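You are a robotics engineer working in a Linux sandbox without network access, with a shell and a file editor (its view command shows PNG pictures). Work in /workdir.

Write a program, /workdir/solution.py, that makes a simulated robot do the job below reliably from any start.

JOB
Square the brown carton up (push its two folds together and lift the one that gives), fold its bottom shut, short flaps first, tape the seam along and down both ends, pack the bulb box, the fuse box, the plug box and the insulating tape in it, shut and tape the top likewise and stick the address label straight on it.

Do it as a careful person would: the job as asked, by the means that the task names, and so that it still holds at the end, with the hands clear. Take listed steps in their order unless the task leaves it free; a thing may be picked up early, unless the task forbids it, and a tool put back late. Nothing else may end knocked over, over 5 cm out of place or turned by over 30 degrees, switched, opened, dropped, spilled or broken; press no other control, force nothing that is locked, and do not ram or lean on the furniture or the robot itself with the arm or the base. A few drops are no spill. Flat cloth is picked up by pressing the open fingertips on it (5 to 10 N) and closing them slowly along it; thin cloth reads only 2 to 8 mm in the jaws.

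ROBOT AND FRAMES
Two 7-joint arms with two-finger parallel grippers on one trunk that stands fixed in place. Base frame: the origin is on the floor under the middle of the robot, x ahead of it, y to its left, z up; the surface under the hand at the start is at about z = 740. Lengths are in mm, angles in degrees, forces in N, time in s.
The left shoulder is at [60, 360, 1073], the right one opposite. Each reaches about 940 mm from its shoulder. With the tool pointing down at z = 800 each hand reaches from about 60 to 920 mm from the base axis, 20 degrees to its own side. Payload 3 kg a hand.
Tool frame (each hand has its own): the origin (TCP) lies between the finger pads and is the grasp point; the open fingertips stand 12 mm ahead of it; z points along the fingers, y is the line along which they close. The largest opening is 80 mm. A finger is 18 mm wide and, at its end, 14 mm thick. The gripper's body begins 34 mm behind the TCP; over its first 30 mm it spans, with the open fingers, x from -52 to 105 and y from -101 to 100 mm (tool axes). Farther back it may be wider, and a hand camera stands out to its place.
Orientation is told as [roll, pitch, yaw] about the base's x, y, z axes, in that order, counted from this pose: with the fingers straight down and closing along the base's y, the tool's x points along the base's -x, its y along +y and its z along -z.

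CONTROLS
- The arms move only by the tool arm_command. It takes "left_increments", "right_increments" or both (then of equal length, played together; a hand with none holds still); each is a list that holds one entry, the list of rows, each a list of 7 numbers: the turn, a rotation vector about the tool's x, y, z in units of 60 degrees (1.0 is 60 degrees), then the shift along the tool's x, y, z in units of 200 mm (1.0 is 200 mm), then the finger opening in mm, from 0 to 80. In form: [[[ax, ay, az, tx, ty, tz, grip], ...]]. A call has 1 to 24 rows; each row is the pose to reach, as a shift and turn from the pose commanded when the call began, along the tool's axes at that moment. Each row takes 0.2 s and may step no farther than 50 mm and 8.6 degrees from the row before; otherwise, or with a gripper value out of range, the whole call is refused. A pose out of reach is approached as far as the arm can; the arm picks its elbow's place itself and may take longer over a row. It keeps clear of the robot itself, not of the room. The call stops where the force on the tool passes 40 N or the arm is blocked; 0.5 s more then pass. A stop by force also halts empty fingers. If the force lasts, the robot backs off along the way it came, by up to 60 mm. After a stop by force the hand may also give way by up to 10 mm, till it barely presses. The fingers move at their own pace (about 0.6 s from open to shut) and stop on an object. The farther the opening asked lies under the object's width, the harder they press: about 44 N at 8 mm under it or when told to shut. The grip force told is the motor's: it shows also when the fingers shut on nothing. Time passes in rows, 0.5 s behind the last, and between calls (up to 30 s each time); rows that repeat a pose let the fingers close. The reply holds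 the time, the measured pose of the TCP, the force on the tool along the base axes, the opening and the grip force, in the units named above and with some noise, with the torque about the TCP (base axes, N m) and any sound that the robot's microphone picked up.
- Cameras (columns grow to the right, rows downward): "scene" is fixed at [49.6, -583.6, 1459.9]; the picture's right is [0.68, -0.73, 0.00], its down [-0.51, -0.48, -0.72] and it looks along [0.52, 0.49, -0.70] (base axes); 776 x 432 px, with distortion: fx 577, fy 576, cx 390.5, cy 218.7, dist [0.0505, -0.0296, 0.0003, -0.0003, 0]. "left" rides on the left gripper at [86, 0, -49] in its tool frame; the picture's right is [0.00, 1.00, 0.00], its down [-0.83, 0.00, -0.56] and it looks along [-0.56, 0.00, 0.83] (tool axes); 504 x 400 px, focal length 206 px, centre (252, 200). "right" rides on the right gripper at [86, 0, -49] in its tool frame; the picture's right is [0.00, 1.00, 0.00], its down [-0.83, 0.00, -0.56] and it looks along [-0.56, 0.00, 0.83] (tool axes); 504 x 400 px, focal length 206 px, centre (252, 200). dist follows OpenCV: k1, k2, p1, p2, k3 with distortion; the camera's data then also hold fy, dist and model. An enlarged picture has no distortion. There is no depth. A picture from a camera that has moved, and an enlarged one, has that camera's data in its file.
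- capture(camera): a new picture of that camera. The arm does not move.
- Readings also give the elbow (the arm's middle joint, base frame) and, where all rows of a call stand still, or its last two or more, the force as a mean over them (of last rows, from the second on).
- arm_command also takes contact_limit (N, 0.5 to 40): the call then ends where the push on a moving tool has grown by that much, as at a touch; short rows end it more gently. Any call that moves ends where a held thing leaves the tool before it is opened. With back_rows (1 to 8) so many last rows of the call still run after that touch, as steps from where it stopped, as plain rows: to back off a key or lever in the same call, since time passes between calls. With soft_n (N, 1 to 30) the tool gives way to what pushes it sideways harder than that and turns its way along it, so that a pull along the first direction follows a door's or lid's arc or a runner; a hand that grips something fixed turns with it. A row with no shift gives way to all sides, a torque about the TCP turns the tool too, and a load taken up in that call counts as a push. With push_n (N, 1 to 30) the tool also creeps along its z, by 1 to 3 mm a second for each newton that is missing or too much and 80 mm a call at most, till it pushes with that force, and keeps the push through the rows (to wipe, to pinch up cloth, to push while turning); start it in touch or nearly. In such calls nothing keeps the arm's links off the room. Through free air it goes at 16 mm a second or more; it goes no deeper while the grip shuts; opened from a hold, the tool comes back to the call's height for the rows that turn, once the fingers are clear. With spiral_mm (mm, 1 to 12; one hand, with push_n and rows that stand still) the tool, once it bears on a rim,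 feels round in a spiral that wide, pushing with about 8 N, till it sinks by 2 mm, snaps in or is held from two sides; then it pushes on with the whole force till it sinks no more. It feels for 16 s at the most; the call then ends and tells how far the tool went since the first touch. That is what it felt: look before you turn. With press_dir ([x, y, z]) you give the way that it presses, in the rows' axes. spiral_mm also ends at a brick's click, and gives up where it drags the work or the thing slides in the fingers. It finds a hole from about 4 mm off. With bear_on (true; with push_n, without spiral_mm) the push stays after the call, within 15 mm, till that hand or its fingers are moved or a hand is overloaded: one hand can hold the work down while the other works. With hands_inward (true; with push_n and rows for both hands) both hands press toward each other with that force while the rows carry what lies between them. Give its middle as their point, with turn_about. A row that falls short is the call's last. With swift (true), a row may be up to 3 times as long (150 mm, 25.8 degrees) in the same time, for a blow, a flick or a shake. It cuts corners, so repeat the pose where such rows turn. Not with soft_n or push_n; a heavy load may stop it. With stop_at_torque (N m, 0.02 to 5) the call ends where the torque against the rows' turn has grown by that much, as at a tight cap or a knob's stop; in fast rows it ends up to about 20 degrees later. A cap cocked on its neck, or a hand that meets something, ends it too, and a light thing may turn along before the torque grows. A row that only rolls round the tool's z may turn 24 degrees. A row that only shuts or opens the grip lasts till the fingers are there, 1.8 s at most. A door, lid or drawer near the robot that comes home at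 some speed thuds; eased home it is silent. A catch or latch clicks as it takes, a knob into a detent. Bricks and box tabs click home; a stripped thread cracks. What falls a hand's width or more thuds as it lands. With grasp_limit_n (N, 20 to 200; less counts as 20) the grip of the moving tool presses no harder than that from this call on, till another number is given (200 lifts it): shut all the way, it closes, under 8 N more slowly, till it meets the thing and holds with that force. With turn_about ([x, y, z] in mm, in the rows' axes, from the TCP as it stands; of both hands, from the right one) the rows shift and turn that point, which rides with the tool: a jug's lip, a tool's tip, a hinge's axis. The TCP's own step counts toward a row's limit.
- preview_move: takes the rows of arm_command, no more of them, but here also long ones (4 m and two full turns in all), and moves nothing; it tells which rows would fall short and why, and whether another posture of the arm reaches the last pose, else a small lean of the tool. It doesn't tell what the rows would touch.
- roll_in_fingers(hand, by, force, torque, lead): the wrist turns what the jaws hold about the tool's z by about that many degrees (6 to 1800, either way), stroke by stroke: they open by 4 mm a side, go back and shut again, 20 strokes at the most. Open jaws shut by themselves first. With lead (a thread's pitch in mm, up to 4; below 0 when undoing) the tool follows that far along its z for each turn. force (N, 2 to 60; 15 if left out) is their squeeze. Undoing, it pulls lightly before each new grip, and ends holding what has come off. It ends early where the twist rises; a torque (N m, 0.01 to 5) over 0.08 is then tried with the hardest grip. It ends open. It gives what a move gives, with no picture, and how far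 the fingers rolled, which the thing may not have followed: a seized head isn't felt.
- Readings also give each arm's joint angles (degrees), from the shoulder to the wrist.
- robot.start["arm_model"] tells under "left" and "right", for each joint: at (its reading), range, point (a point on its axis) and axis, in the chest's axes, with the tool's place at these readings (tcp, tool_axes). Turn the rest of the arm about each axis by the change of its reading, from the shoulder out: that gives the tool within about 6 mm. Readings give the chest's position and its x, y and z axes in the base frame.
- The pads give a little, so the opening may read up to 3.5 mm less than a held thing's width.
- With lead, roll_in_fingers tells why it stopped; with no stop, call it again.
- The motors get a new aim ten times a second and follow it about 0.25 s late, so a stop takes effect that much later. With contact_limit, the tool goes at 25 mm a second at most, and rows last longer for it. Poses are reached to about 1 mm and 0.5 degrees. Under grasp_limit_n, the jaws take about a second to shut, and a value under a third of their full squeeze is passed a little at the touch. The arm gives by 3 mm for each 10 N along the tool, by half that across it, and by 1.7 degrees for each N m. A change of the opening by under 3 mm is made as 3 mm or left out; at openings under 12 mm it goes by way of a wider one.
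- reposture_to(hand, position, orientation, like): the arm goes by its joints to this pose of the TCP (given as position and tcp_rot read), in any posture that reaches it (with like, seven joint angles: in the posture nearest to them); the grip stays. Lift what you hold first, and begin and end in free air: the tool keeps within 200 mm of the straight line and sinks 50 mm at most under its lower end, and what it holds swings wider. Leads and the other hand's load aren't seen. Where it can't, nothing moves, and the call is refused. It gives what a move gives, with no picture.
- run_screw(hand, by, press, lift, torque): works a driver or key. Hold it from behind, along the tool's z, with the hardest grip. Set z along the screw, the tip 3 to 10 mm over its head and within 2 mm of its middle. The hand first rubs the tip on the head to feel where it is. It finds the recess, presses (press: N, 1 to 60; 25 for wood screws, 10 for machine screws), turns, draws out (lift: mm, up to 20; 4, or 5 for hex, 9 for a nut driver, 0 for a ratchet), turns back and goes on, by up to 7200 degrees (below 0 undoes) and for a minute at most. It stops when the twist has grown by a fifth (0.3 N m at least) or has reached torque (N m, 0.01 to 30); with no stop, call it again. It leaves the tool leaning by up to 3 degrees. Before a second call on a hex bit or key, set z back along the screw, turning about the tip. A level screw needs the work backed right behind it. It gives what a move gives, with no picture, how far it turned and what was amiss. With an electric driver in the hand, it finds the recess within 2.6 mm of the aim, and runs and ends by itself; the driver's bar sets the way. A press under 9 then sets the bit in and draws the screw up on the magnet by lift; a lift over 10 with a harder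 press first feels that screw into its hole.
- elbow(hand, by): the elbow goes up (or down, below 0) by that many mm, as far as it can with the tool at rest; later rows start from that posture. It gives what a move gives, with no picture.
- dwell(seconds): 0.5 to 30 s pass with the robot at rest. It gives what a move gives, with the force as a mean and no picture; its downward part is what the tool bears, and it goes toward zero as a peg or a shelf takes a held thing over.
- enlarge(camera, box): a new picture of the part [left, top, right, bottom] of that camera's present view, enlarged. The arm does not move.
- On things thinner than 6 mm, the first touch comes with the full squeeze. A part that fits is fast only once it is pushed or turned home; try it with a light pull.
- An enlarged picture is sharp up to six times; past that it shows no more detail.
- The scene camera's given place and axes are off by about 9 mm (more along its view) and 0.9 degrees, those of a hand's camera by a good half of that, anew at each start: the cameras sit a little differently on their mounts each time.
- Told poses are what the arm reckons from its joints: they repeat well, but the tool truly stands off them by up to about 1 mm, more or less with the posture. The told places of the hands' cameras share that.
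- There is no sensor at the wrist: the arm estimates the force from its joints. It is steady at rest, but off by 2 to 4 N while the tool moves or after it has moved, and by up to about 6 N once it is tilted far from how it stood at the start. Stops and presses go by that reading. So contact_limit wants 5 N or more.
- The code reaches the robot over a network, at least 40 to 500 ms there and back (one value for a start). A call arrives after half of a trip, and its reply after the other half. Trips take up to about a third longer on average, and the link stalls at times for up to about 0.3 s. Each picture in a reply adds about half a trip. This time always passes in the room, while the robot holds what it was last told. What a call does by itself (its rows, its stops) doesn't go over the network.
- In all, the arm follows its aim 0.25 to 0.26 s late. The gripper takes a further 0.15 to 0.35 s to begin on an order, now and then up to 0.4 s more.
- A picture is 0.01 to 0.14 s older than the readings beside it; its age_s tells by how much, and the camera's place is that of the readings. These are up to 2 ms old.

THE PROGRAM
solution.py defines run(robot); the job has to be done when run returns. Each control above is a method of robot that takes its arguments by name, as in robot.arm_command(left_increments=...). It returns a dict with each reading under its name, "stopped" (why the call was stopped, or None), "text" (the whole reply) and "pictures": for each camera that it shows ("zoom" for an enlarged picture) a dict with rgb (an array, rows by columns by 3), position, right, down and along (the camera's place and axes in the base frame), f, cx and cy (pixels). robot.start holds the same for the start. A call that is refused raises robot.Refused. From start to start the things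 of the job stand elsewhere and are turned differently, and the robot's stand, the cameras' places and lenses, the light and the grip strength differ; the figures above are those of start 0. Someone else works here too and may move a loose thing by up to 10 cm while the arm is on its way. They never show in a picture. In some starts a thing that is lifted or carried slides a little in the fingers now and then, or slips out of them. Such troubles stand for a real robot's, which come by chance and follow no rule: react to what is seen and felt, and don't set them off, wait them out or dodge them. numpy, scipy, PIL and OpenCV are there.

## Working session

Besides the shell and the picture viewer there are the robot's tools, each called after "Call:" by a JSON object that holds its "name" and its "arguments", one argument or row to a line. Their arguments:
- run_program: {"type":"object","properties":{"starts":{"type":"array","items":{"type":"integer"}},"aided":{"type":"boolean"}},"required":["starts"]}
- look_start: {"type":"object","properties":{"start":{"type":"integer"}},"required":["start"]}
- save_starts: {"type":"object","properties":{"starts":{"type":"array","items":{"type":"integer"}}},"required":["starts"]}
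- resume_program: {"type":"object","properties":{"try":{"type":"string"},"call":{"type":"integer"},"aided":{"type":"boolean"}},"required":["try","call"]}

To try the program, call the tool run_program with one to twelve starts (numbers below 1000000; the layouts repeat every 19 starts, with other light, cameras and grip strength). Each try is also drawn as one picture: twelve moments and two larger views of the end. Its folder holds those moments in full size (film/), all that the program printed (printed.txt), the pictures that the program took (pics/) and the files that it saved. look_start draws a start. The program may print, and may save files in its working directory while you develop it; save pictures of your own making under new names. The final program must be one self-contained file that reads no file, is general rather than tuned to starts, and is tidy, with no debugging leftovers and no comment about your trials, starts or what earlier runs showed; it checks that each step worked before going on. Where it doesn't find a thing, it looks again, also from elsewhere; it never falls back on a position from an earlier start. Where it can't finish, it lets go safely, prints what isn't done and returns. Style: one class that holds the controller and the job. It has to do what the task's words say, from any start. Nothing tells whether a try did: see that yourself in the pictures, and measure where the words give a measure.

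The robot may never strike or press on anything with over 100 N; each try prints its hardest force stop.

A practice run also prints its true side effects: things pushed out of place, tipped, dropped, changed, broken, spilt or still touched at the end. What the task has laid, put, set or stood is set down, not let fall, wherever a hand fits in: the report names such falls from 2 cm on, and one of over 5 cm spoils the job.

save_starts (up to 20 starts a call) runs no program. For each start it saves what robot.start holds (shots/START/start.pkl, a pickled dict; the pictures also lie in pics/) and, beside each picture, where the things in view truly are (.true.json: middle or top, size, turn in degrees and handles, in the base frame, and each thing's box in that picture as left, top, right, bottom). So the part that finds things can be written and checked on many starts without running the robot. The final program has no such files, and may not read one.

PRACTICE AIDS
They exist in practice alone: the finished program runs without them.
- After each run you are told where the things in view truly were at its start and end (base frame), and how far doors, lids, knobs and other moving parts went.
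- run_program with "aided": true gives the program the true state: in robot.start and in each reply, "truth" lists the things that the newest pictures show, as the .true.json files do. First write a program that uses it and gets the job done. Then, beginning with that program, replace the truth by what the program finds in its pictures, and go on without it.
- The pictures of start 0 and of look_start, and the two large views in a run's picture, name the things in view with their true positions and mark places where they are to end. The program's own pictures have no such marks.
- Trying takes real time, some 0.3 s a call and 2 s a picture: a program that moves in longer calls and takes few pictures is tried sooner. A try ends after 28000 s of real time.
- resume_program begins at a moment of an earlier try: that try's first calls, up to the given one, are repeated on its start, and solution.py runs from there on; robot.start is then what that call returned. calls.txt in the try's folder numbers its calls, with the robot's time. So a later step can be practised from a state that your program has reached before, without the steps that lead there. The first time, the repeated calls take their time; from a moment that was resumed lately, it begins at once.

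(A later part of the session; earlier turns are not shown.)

```bash
cd /workdir; ls; wc -l src/*.py
```

```text
base.py
d0.txt
d1.txt
dbg.py
dr.sh
dry
dry.py
dry2.py
e1.py
e2.py
e3.py
e4.py
e5.py
e6.py
extra.json
gapat.py
gun.py
jm.py
k1.py
k2.py
k3.py
k4.py
k5.py
kin.py
last.sh
lastlog.py
lay.py
lb.py
lg.py
mk.py
mk.sh
mkworld.py
montage.py
mounts19.pkl
ortho.py
pics
pk.py
pr.py
runs
shots
show.py
smoke.py
solution.py
sq.py
src
start0
sv.py
t1.py
t10.py
t11.py
t2.py
t3.py
t4.py
t5.py
t6.py
t7.py
t8.py
t9.py
top.py
tp.py
truth19.json
v
vt.py
world.py
x1.py
x2.py
x3.py
  289 src/a_head.py
  295 src/b_motion.py
  216 src/c2_find.py
  218 src/c_vision.py
  621 src/d_job.py
  100 src/dev.py
 1739 total
```

```bash
cd /workdir; cat src/a_head.py src/b_motion.py
```

```text
"""Erects a flat carton, packs it, tapes it and labels it, with two arms.

Lengths are in mm, angles in degrees.  A pose is (position, axes, finger opening).  A place is
(x, y, yaw) on the table.  A solid is (centre, axes, half sizes, colour, number of sides).
"""
import itertools

import cv2
import numpy as np
from scipy.spatial.transform import Rotation

TABLE = 740.0
AHEAD, LEFT, UP = np.eye(3)
ORIGIN = np.zeros(3)
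FINGERS_DOWN = np.diag([-1.0, 1.0, -1.0])
HANDS = ('left', 'right')
SIDE = {'left': 1, 'right': -1}

# The hand camera in the tool frame: its place, and its right, down and along as columns.
CAMERA_AT = np.array([86.0, 0.0, -49.0])
CAMERA_AXES = np.array([[0.0, -0.8269, -0.5623], [1.0, 0.0, 0.0], [0.0, -0.5623, 0.8269]])

# Mean and spread of log(red / green) and log(blue / green).
COLOURS = {
    'kraft': (0.21, -0.40, 0.11, 0.14), 'wood': (0.60, -0.60, 0.14, 0.35),
    'white': (0.01, -0.07, 0.08, 0.08), 'slate': (-0.12, 0.10, 0.14, 0.16),
    'yellow': (0.15, -1.05, 0.12, 0.35), 'red': (0.88, -0.15, 0.35, 0.13),
    'blue': (-0.45, 0.40, 0.22, 0.18), 'green': (-0.62, -0.60, 0.30, 0.25),
    'orange': (0.43, -0.85, 0.10, 0.25),
}

# The carton: inner half sizes, card thickness, half heights of the walls, lengths of the flaps.
HALF_LENGTH, HALF_WIDTH, CARD = 110.0, 75.0, 3.5
LONG_WALL, SHORT_WALL, LONG_FLAP, SHORT_FLAP = 50.5, 46.5, 75.0, 77.0
MIDDLE_LEVEL = {'lying': TABLE + HALF_WIDTH + CARD, 'inverted': TABLE + LONG_WALL + LONG_FLAP,
                'on end': TABLE + HALF_LENGTH + CARD, 'upright': TABLE + LONG_WALL + CARD / 2}

# Size and colour of what is packed.
GOODS = {
    'bulb box': ((85, 40, 40), 'yellow'), 'fuse box': ((66, 42, 24), 'red'),
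    'plug box': ((60, 52, 40), 'blue'), 'insulating tape': ((54, 54, 19), 'green'),
}
# Where each goes in the carton: how far left of its middle, on what, and how long it may lie across.
SLOTS = {'bulb box': (-29, None, 85), 'fuse box': (-32, 'bulb box', 66),
         'plug box': (45, None, 54), 'insulating tape': (42, 'plug box', 54)}
LABEL_LEVEL = TABLE + 75

# The tape gun, in the frame of a hand that comes square on its handle: its roller, and spheres (x, y, z, radius)
# that fill it.  Its seat is how it lies in the jaws: shifted along x and z, and pitched.  It is taken at the
# pitch to which its weight would turn it.
GUN_SEAT = np.array([0.0, 0.0, 22.0])
ROLLER, ROLLER_RADIUS = np.array([-194.2, -36.5, 0.0]), 12.0
GUN_SPHERES = np.array([(-91, 27, 0, 56), (-160, -15, 0, 28), (-188, -32, 0, 20), (40, 0, 0, 18), (85, 0, 0, 18)])

# A comfortable posture, the spread of the postures that are tried, and where an idle hand waits.
EASY_POSTURE = np.array([0.0, -10, 0, 125, 0, 65, -20])
POSTURE_SPREAD = np.array([45.0, 30, 45, 15, 85, 30, 70])
PARKED = {hand: (np.array([330.0, 560 * SIDE[hand], 1130]), FINGERS_DOWN, 80) for hand in HANDS}
NO_LOAD = np.zeros((0, 4))
NO_GO = 100


def vec(*values):
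    return np.array(values, float)


def unit(v):
    return v / np.linalg.norm(v)


def sin(deg):
    return np.sin(np.radians(deg))


def cos(deg):
    return np.cos(np.radians(deg))


def wrap(deg, period=360):
    return (deg + period / 2) % period - period / 2


def heading(deg):
    return vec(cos(deg), sin(deg), 0)


def about(axis, deg):
    return Rotation.from_rotvec(np.radians(deg) * np.asarray(axis, float)).as_matrix()


def yawed(deg):
    return np.array([[cos(deg), -sin(deg), 0], [sin(deg), cos(deg), 0], [0, 0, 1]])


def axes_from(z, y):
    return np.column_stack([np.cross(y, z), y, z])


def roll_pitch_yaw(turn):
    yaw = np.degrees(np.arctan2(turn[1, 0], turn[0, 0]))
    rest = yawed(-yaw) @ turn
    return np.r_[np.degrees(np.arctan2((-rest[1, 2], -rest[2, 0]), (rest[1, 1], rest[0, 0]))), yaw]


def angle_between(first, second):
    return np.degrees(np.arccos(np.clip((np.sum(first * second) - 1) / 2, -1, 1)))


def solid(centre, half, axes=np.eye(3), colour=None, sides=4):
    return vec(*centre), axes, vec(*half), colour, sides


def moved(solids, origin, axes):
    return [(origin + axes @ c, axes @ a, *rest) for c, a, *rest in solids]


def placed(solids, place):
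    return moved(solids, vec(place[0], place[1], TABLE), yawed(place[2]))


def stacked(solids):
    return (np.array([s[i] for s in solids]) for i in range(3))


def carton_shape(stance, skew=0.0, flaps=(0, 0, 0, 0)):
    """The carton's panels over the origin.  The flaps (long, short, long, short) are the upper
    ones, as angles from open toward shut.  Its length runs along x unless it stands on end."""
    width = HALF_WIDTH * vec(sin(skew), cos(skew), 0)
    length = vec(HALF_LENGTH, 0, 0)
    corners = [-length - width, length - width, length + width, width - length]
    lower = 90 if stance in ('on end', 'upright') else 0
    panels = []
    for i in range(4):
        start, end = corners[i], corners[(i + 1) % 4]
        along, half = unit(end - start), np.linalg.norm(end - start) / 2
        inward = np.cross(UP, along)
        middle = (start + end) / 2 - inward * CARD / 2
        hinge, flap = (SHORT_WALL, SHORT_FLAP) if i % 2 else (LONG_WALL, LONG_FLAP)
        panels.append(solid(middle, (half, CARD / 2, hinge), axes_from(UP, inward), 'kraft'))
        for way, angle in ((1, flaps[i]), (-1, lower)):
            tip = way * UP * cos(angle) + inward * sin(angle)
            panels.append(solid(middle + way * hinge * UP + tip * flap / 2, (half - 2, CARD / 2, flap / 2),
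                                axes_from(tip, np.cross(tip, along)), 'kraft'))
    if stance == 'lying':
        return moved(panels, UP * (width[1] + CARD), about(AHEAD, 90))
    return moved(panels, UP * (MIDDLE_LEVEL[stance] - TABLE), about(LEFT, -90 if stance == 'on end' else 0))


def goods_shape(name, size):
    return [solid(UP * size[2] / 2, vec(*size) / 2, colour=GOODS[name][1], sides=24 if 'tape' in name else 4)]


def gun_shape():
    """The tape gun on its side, from the spot where its handle is gripped: handle, roll, hub, nose."""
    return [solid((-33, 0, 29), (64, 8, 16), colour='red'),
            solid((91, 27, 26), (54, 54, 26), colour='orange', sides=24),
            solid((91, 27, 52.3), (38, 38, 0.2), colour='red', sides=24),
            solid((175, -22, 29), (34, 24, 29))]


def held_gun_shape(seat):
    """The tape gun in the tool frame."""
    axes = about(LEFT, seat[2]) @ FINGERS_DOWN
    return moved(gun_shape(), vec(seat[0], 0, seat[1]) - 29 * axes[:, 2], axes)


def label_shape():
    """The label, its length along x, and the feeder under it."""
    return [solid((0, 0, LABEL_LEVEL - TABLE), (57, 38, 0.2), colour='white'),
            solid((26, 0, 37), (59, 60, 37))]


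def leaflet_shape():
    """The standing leaflet, from the middle of its foot; it leans toward x."""
    lean = about(LEFT, 28.5)
    return [solid(lean @ vec(1, 0, 151), (1, 210.5, 151), lean, 'white')]


def prism(sides):
    """Corners, and normals of the side faces, of a prism of half size one."""
    turns = np.arange(sides) * 360 / sides
    radius = 2 ** 0.5 if sides == 4 else 1
    corners = radius * np.column_stack([cos(turns - 180 / sides), sin(turns - 180 / sides)])
    return corners, np.column_stack([cos(turns), sin(turns)])


def ray_depths(eye, points, solids):
    """Where the ray to each point enters each solid, as a share of the way; inf where it misses."""
    centres, axes, halves = stacked(solids)
    halves = halves * np.array([[1, 1, 1] if s[4] == 4 else [0.85, 0.85, 1] for s in solids])
    origin = np.einsum('sji,sj->si', axes, eye - centres)
    way = np.einsum('sji,nj->nsi', axes, points - eye) + 1e-9
    one, two = (-halves - origin) / way, (halves - origin) / way
    enter, leave = np.minimum(one, two).max(-1), np.maximum(one, two).min(-1)
    return np.where((enter < leave) & (leave > 0), enter, np.inf)


def gaps(points, solids):
    """Distance of each point from the nearest solid."""
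    least = np.full(points.shape[:-1], np.inf)
    for centre, axes, half, _, sides in solids:
        local = (points - centre) @ axes
        out = np.abs(local) - half
        if sides > 4:
            out = np.stack([np.hypot(local[..., 0], local[..., 1]) - half[0], out[..., 2]], -1)
        outside = np.maximum(out, 0)
        least = np.minimum(least, np.sqrt((outside * outside).sum(-1)) + np.minimum(out.max(-1), 0))
    return least


def corners_of(solids):
    signs = np.array(list(itertools.product((-1, 1), repeat=3)))
    return np.vstack([centre + signs * half @ axes.T for centre, axes, half, _, _ in solids])


def hand_spheres(opening):
    """Spheres (x, y, z, radius) that fill the hand, its camera and its wrist, in the tool frame."""
    spheres = [(-42, 0, -62, 22), (92, 0, -66, 21), (55, 0, -82, 10), (0, 0, -130, 48), (0, 0, -185, 52),
               (0, 0, -240, 52)]
    spheres += [(0, y, z, 21) for y in np.linspace(-84, 84, 7) for z in (-55, -82)]
    for k in (-1, 1):
        spheres += [(0, k * (opening / 2 + 5), 3, 10), (0, k * (opening / 2 + 14), -22, 12),
                    (0, k * 92, -46, 15), (0, k * 70, -130, 26)]
    return np.array(spheres)


def hand_points(opening):
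    """Points on the edges of the hand's body, its block, its camera and its fingers, in the tool frame."""
    boxes = [((-20, -104, -100), (20, 104, -34)), ((-55, -17, -80), (-31, 17, -44)), ((74, -14, -82), (111, 14, -49)),
             ((-44, -30, -200), (44, 30, -110))]
    for k in (-1, 1):
        boxes += [((-9, k * opening / 2, -8), (9, k * (opening / 2 + 13), 12)),
                  ((-10, k * opening / 2, -34), (10, k * (opening / 2 + 24), -22))]
    return np.array([point for low, high in boxes for point in itertools.product(
        *(np.linspace(a, b, int(abs(b - a) / 25) + 2) for a, b in zip(low, high)))])


def penalty(value, good, bad):
    """Nothing while a value is on the good side, 10 at the bad mark, and very much beyond that."""
    share = np.maximum((good - value) / (good - bad), 0)
    return 10 * np.minimum(share, 3) ** 2 + 100 * (share > 1)


def rows_between(start, leg, step, turn):
    """Steps of the hands from their poses through those of a leg, all hands in time."""
    paths = {hand: leg[hand] for hand in HANDS if hand in leg}
    rows, last = {hand: [] for hand in paths}, dict(start)
    for i in range(max(len(path) for path in paths.values())):
        goals = {hand: path[min(i, len(path) - 1)] for hand, path in paths.items()}
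        count = int(max(max(np.linalg.norm(goal[0] - last[hand][0]) / step,
                            angle_between(goal[1], last[hand][1]) / turn) for hand, goal in goals.items()) + 0.999)
        for hand, (position, axes, opening) in goals.items():
            swing = Rotation.from_matrix(last[hand][1].T @ axes).as_rotvec()
            rows[hand] += [(last[hand][0] + share * (position - last[hand][0]),
                            last[hand][1] @ Rotation.from_rotvec(share * swing).as_matrix(), opening)
                           for share in np.linspace(0, 1, max(count, 1) + 1)[1:]]
        last.update(goals)
    return rows


def at_place(legs, place):
    """Legs that were laid out round the origin, for a place."""
    shift, axes = vec(place[0], place[1], 0), yawed(place[2])
    return [{key: [(shift + axes @ p, axes @ a, o) for p, a, o in value] if key in HANDS else value
             for key, value in leg.items()} for leg in legs]


def touching(point, axes, spot, opening):
    """The pose that brings a spot of the tool frame to a point."""
    return point - axes @ spot, axes, opening


def shifted(pose, shift, opening=None):
    return pose[0] + shift, pose[1], pose[2] if opening is None else opening


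def leaning(hand, lean):
    """Fingers down and closing along y, with the hand leaning out to its own side."""
    return about(AHEAD, -SIDE[hand] * lean) @ FINGERS_DOWN


def both(pose_of, rows, **pace):
    """A leg in which both hands go through pose_of(hand, *row)."""
    return dict({hand: [pose_of(hand, *row) for row in rows] for hand in HANDS}, **pace)


class Packer:
    """The controller of both arms and their cameras, and the job."""

    def __init__(self, robot):
        self.robot = robot
        self.now = robot.start
        self.rng = np.random.default_rng(1)
        self.chains = {hand: self.chain_of(robot.start, hand) for hand in HANDS}
        self.aim = {hand: (*self.pose(hand), min(self.opening(hand), 80)) for hand in HANDS}
        self.loads = {hand: NO_LOAD for hand in HANDS}
        self.mounts = {hand: np.zeros(6) for hand in HANDS}
        self.lens = {hand: {key: robot.start['pictures'][hand][key] for key in ('f', 'cx', 'cy')} for hand in HANDS}
        self.things = {}
        self.places = {}
        self.sizes = {name: size for name, (size, _) in GOODS.items()}
        self.desk = None
        self.stance, self.skew, self.flaps = 'lying', 88.0, np.zeros(4)

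    # ------------------------------------------------------------------ moving

    def pose(self, hand):
        turn = Rotation.from_euler('xyz', self.now[hand + '_tcp_rot'], degrees=True)
        return vec(*self.now[hand + '_position']), turn.as_matrix() @ FINGERS_DOWN

    def angles(self, hand):
        return vec(*self.now[hand + '_joint angles'])

    def opening(self, hand):
        return self.now[hand + '_gripper_width']

    def move(self, step=30, turn=7, hold=0, wait=0, options=None, **paths):
        """Runs one leg: the hands through their poses, then rows at rest.  False if it was cut short."""
        rows = {hand: path + path[-1:] * hold for hand, path in rows_between(self.aim, paths, step, turn).items()}
        for first in range(0, max(len(path) for path in rows.values()), 24):
            arguments = dict(options or {})
            for hand, path in rows.items():
                origin, frame, _ = self.aim[hand]
                arguments[hand + '_increments'] = [[
                    [*(np.degrees(Rotation.from_matrix(frame.T @ axes).as_rotvec()) / 60).tolist(),
                     *((position - origin) @ frame / 200).tolist(), float(opening)]
                    for position, axes, opening in path[first:first + 24]]]
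            self.now = self.robot.arm_command(**arguments)
            cut = self.now['stopped'] or 'out of reach' in self.now['text']
            for hand, path in rows.items():
                last = path[first:first + 24][-1]
                self.aim[hand] = (*self.pose(hand), last[2]) if cut else last
            if cut:
                return False
        if wait:
            self.now = self.robot.dwell(seconds=wait)
        return True

    def play(self, legs):
        for leg in legs:
            if not self.move(**leg):
                raise RuntimeError('a move was stopped: ' + (self.now['stopped'] or 'out of reach'))

    def reposture(self, hand, angles, pose=None):
        position, axes = pose[:2] if pose else (part[0] for part in self.forward(hand, angles[None])[:2])
        turn = roll_pitch_yaw(axes @ FINGERS_DOWN)
        self.now = self.robot.reposture_to(hand=hand, position=position.tolist(), orientation=turn.tolist(),
                                           like=angles.tolist())
        if self.now['stopped']:
            self.aim[hand] = (*self.pose(hand), self.aim[hand][2])
            raise RuntimeError('a move was stopped: ' + self.now['stopped'])
        self.aim[hand] = (position, axes, self.aim[hand][2])

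    def stage(self, legs, rated=None, but=('carton',)):
        """Brings the hands to the first poses of the legs, in postures from which they can run them
        (or the rated legs), clear of all things but the named ones.  An idle hand is parked."""
        postures = {}
        if legs:
            (cost,), (postures,) = self.rate(rated or legs, [ORIGIN], 150, True, but)
            if cost >= NO_GO:
                raise RuntimeError('no posture of the arms fits')
        firsts = {hand: next((leg[hand][0] for leg in legs if hand in leg), PARKED[hand]) for hand in HANDS}
        goals = {hand: postures[hand] if hand in postures else self.parked(hand) for hand in HANDS}
        for attempt in range(4):
            try:
                for hand, route in self.routes(goals, attempt):
                    for angles in route:
                        last = np.allclose(angles, goals[hand])
                        if np.abs(angles - self.angles(hand)).max() > 4 or (last and hand in postures):
                            self.reposture(hand, angles, firsts[hand] if last else None)
                return
            except self.robot.Refused:
                continue
        raise RuntimeError('no free way for the arms')

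    def routes(self, goals, caution):
        """Routes for both arms, one after the other; with caution, by way of a parked arm and of detours."""
        start = {hand: self.angles(hand) for hand in HANDS}

        def gap(hand, angles, other):
            return self.gap_between(self.arm_spheres(hand, angles), self.arm_spheres(HANDS[hand == 'left'], other))

        needed = min(60, gap('left', goals['left'], goals['right']) - 5)
        plans = [[(first, start[first], goals[first], start[second]), (second, start[second], goals[second], goals[first])]
                 for first, second in (HANDS, HANDS[::-1]) if not caution]
        for first, second in (HANDS, HANDS[::-1])[::-1 if caution % 2 else 1]:
            aside = self.parked(first)
            plans.append([(first, start[first], aside, start[second]), (second, start[second], goals[second], aside),
                          (first, aside, goals[first], goals[second])])
        for plan in plans:
            if all(gap(hand, goal, other) > needed for hand, _, goal, other in plan):
                routes = [(move[0], self.route(*move, caution > 1)) for move in plan]
                if all(route for _, route in routes):
                    return routes
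        raise RuntimeError('no free way for the arms')

    def perform(self, legs, but=('carton',)):
        self.stage(legs, None, but)
        self.play(legs)

    # ------------------------------------------------------------------ planning

    @staticmethod
    def chain_of(start, hand):
        model, chest, origin = start['arm_model'][hand], np.array(start['chest axes']), vec(*start['chest position'])
        axes = np.array([unit(axis @ chest) for axis in np.array(model['axis'])])
        crosses = np.array([np.cross(np.eye(3), axis) for axis in axes])
        return {'at': vec(*model['at']), 'axes': axes, 'points': origin + np.array(model['point']) @ chest,
                'crosses': crosses, 'squares': crosses @ crosses, 'range': np.array(model['range']).T,
                'tcp': origin + vec(*model['tcp']) @ chest, 'tool': (np.array(model['tool_axes']) @ chest).T}

    def forward(self, hand, angles):
        """For many postures: the tool's position and axes, and each joint's axis and a point on it."""
        chain = self.chains[hand]
        change = (angles - chain['at'])[..., None, None]
        turns = np.eye(3) + sin(change) * chain['crosses'] + (1 - cos(change)) * chain['squares']
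        turn, shift = np.tile(np.eye(3), (len(angles), 1, 1)), 0
        axes, points = [], []
        for i in range(7):
            axes.append(turn @ chain['axes'][i])
            points.append(turn @ chain['points'][i] + shift)
            turn = turn @ turns[:, i]
            shift = points[-1] - turn @ chain['points'][i]
        return turn @ chain['tcp'] + shift, turn @ chain['tool'], np.stack(axes, 1), np.stack(points, 1)

    def toward(self, hand, angles, positions, frames):
        """One least-change step of many postures toward their poses, and how far off they were."""
        tcp, tool, axes, points = self.forward(hand, angles)
        turn = frames @ tool.transpose(0, 2, 1)
        swing = (turn[:, [2, 0, 1], [1, 2, 0]] - turn[:, [1, 2, 0], [2, 0, 1]]) / 2
        size = np.linalg.norm(swing, axis=1, keepdims=True) + 1e-9
        swing *= np.arctan2(size, (np.trace(turn, axis1=1, axis2=2)[:, None] - 1) / 2) / size
        error = np.hstack([(positions - tcp) / 300, swing])
        slopes = np.concatenate([np.cross(axes, tcp[:, None] - points) / 300, axes], 2)
        change = (slopes @ np.linalg.solve(slopes.transpose(0, 2, 1) @ slopes + 1e-4 * np.eye(6), error[..., None]))
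        change = np.degrees(change[..., 0])
        change /= np.maximum(np.abs(change).max(1, keepdims=True) / 30, 1)
        return angles + change, 300 * np.linalg.norm(error, axis=1)

    def arm_spheres(self, hand, angles):
        """Centres and radii of spheres that fill the forearm (4), the upper arm and base (5), then the
        bulge beside the wrist, the hand and its load."""
        tcp, tool, axes, joints = self.forward(hand, angles.reshape(-1, 7))
        shoulder, bend, elbow, wrist = (joints[:, i] for i in (0, 2, 3, 5))
        links = [wrist + share * (elbow - wrist) for share in (0, 0.3, 0.65, 1)]
        links += [bend, (shoulder + bend) / 2, shoulder, shoulder - 120 * UP, shoulder - 240 * UP]
        links += [wrist + 0.15 * (elbow - wrist) + 75 * axes[:, 5]]
        spheres = np.vstack([hand_spheres(60), self.loads[hand]])
        centres = np.concatenate([np.stack(links, 1), tcp[:, None] + spheres[:, :3] @ tool.transpose(0, 2, 1)], 1)
        return centres.reshape(angles.shape[:-1] + (-1, 3)), np.r_[64, 58, 60, 68, [72] * 5, 50, spheres[:, 3]]

    @staticmethod
    def gap_between(one, other):
        """Least gap between two sets of spheres, each (centres, radii)."""
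        squares = ((one[0] ** 2).sum(-1)[..., None] + (other[0] ** 2).sum(-1)[..., None, :]
                   - 2 * one[0] @ np.swapaxes(other[0], -1, -2))
        return (np.sqrt(np.maximum(squares, 0)) - one[1][:, None] - other[1]).min((-1, -2))

    def obstacles(self, *but):
        return [part for name, solids in self.things.items() if name not in but for part in solids]

    def postures_for(self, hand, positions, frames, tries, but):
        """Postures from which the arm follows each of many paths.  Gives for each its path's number,
        its cost, and the joint angles on the way."""
        low, high = self.chains[hand]['range']
        seeds = EASY_POSTURE + POSTURE_SPREAD * np.random.default_rng(2).normal(size=(tries, 7))
        seeds[:2] = self.angles(hand), EASY_POSTURE
        owners = np.repeat(np.arange(positions.shape[1]), tries)
        angles = np.tile(seeds, (positions.shape[1], 1))
        for _ in range(16):
            angles, off = self.toward(hand, np.clip(angles, low + 8, high - 8), positions[0, owners], frames[0, owners])
        found = np.flatnonzero(off < 2)
        found = found[np.unique(np.column_stack([owners, angles // 12])[found], axis=0, return_index=True)[1]]
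        owners, way, worst = owners[found], [angles[found]], np.zeros(len(found))
        for position, frame in zip(positions[1:], frames[1:]):
            angles, _ = self.toward(hand, way[-1], position[owners], frame[owners])
            angles, off = self.toward(hand, angles, position[owners], frame[owners])
            way.append(angles)
            worst = np.maximum(worst, off)
        way = np.array(way)
        costs = (penalty(np.minimum(way - low - vec(0, 0, 0, 12, 0, 0, 0), high - way).min((0, 2)), 18, 2)
                 + penalty(np.abs(np.diff(way, axis=0, prepend=way[:1])).max((0, 2)), 20, 40) + NO_GO * (worst > 20)
                 + 0.15 * (((way - EASY_POSTURE) / POSTURE_SPREAD) ** 2).mean(0).sum(1))
        fit = costs < NO_GO
        owners, costs, way = owners[fit], costs[fit], way[:, fit]
        if len(owners):
            centres, radii = self.arm_spheres(hand, way[::2])
            room = np.minimum(gaps(centres[:, :, :5], self.obstacles(*but)), centres[:, :, :5, 2] - TABLE) - radii[:5]
            own = self.gap_between((centres[:, :, 4:9], radii[4:9]), (centres[:, :, 9:], radii[9:]))
            costs += penalty(room.min((0, 2)), 45, 5) + penalty(own.min(0), 70, 25)
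        return owners, costs, way

    def rate(self, legs, places, tries=16, from_here=False, but=('carton',)):
        """What it costs to run the legs at each of the places, and the best postures to begin from."""
        rows = {hand: [next(leg[hand][0] for leg in legs if hand in leg)]
                for hand in HANDS if any(hand in leg for leg in legs)}
        for leg in legs:
            start = {hand: path[-1] for hand, path in rows.items()}
            steps = rows_between(start, {hand: leg.get(hand, [start[hand]]) for hand in rows}, 15, 4)
            count = len(next(iter(steps.values())))
            for i in range(count):
                apart = max(max(np.linalg.norm(steps[hand][i][0] - path[-1][0]) / 45,
                                angle_between(steps[hand][i][1], path[-1][1]) / 10) for hand, path in rows.items())
                if apart > (1 if i < count - 1 else 0.2):
                    for hand, path in rows.items():
                        path.append(steps[hand][i])
        turns = np.array([yawed(place[2]) for place in places])
        costs, paths = np.zeros(len(places)), {}
        for hand, path in rows.items():
            positions = np.array([turns @ pose[0] for pose in path]) + np.asarray(places) * (1, 1, 0)
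            paths[hand] = positions, np.array([turns @ pose[1] for pose in path])
            room = np.inf
            for position, frame, pose in zip(*paths[hand], path):
                spheres = np.vstack([hand_spheres(pose[2]), self.loads[hand]])
                centres = position[:, None] + spheres[:, :3] @ frame.transpose(0, 2, 1)
                room = np.minimum(room, (gaps(centres, self.obstacles(*but)) - spheres[:, 3]).min(1))
            costs += penalty(room, 25, 1)
        if len(rows) == 2:
            spheres = hand_spheres(80)
            left, right = (np.array([p + spheres[:, :3] @ a.T for p, a, _ in rows[hand]]) for hand in HANDS)
            costs += penalty(self.gap_between((left, spheres[:, 3]), (right, spheres[:, 3])).min(), 20, 0)
        clear = np.flatnonzero(costs < NO_GO)
        best = [None] * len(places)
        if not len(clear):
            return costs, best
        choices = {hand: self.postures_for(hand, p[:, clear], f[:, clear], tries, but) for hand, (p, f) in paths.items()}
        for number, index in enumerate(clear):
            options = {}
            for hand, (owners, cost, way) in choices.items():
                mine = np.flatnonzero(owners == number)
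                cost = cost[mine] + from_here * 0.01 * np.abs(way[0, mine] - self.angles(hand)).max(1)
                order = cost.argsort()[:12 if from_here else 4]
                options[hand] = cost[order], way[:, mine[order]]
            if min(len(cost) for cost, _ in options.values()) == 0:
                costs[index] += 3 * NO_GO
                continue
            total = next(iter(options.values()))[0]
            if len(options) == 2:
                (left, radii), (right, sizes) = (self.arm_spheres(hand, options[hand][1][::2]) for hand in HANDS)
                left, right = left[:, :, None], right[:, None]
                gap = np.minimum(self.gap_between((left[..., :9, :], radii[:9]), (right, sizes)),
                                 self.gap_between((left, radii), (right[..., :9, :], sizes[:9]))).min(0)
                total = options['left'][0][:, None] + options['right'][0] + penalty(gap, 90, 35)
            picks = np.unravel_index(total.argmin(), total.shape)
            costs[index] += total.min()
            best[index] = {hand: options[hand][1][0, pick] for hand, pick in zip(options, picks)}
        return costs, best

    def parked(self, hand):
        angles = EASY_POSTURE[None]
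        for _ in range(12):
            angles, _ = self.toward(hand, angles, PARKED[hand][0][None], PARKED[hand][1][None])
        return angles[0]

    def route(self, hand, start, goal, other, detour):
        """Postures, a short way apart, that lead to the goal clear of everything; None if there are none."""
        other = self.arm_spheres(HANDS[hand == 'left'], other)
        low, high = self.chains[hand]['range']

        def room(angles):
            centres, radii = self.arm_spheres(hand, angles)
            own = self.gap_between((centres[..., 4:9, :], radii[4:9]), (centres[..., 9:, :], radii[9:]))
            apart = self.gap_between((centres, radii), other)
            centres, radii = np.delete(centres, np.s_[5:9], -2), np.delete(radii, np.s_[5:9])
            free = np.minimum(gaps(centres, self.obstacles()), centres[..., 2] - TABLE - 20) - radii
            return np.stack([free.min(-1), own - 25, apart - 25], -1)

        needed = np.minimum(room(np.array([start, goal])).min(0) - 3, 35)
        vias = ((start + goal) / 2)[None]
        for spread in (0, 15, 30, 45)[detour:]:
            if spread:
                middles = np.where(self.rng.random((120, 1)) < 0.7, (start + goal) / 2, self.parked(hand))
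                vias = np.clip(middles + spread * self.rng.normal(size=(120, 7)), low + 12, high - 12)
            shares = np.linspace(0, 1, 14)[:, None, None]
            ways = np.concatenate([start + shares * (vias - start), vias + shares * (goal - vias)])
            lengths = np.linalg.norm(vias - start, axis=1) + np.linalg.norm(goal - vias, axis=1)
            lengths[(room(ways) < needed).any((0, 2))] = np.inf
            if np.isfinite(lengths.min()):
                stops = [start, vias[lengths.argmin()], goal] if spread else [start, goal]
                stride = 25 if len(self.loads[hand]) else 45
                return [angles for one, two in zip(stops, stops[1:])
                        for angles in np.linspace(one, two, int(np.abs(two - one).max() / stride) + 2)[1:]]
        return None
```

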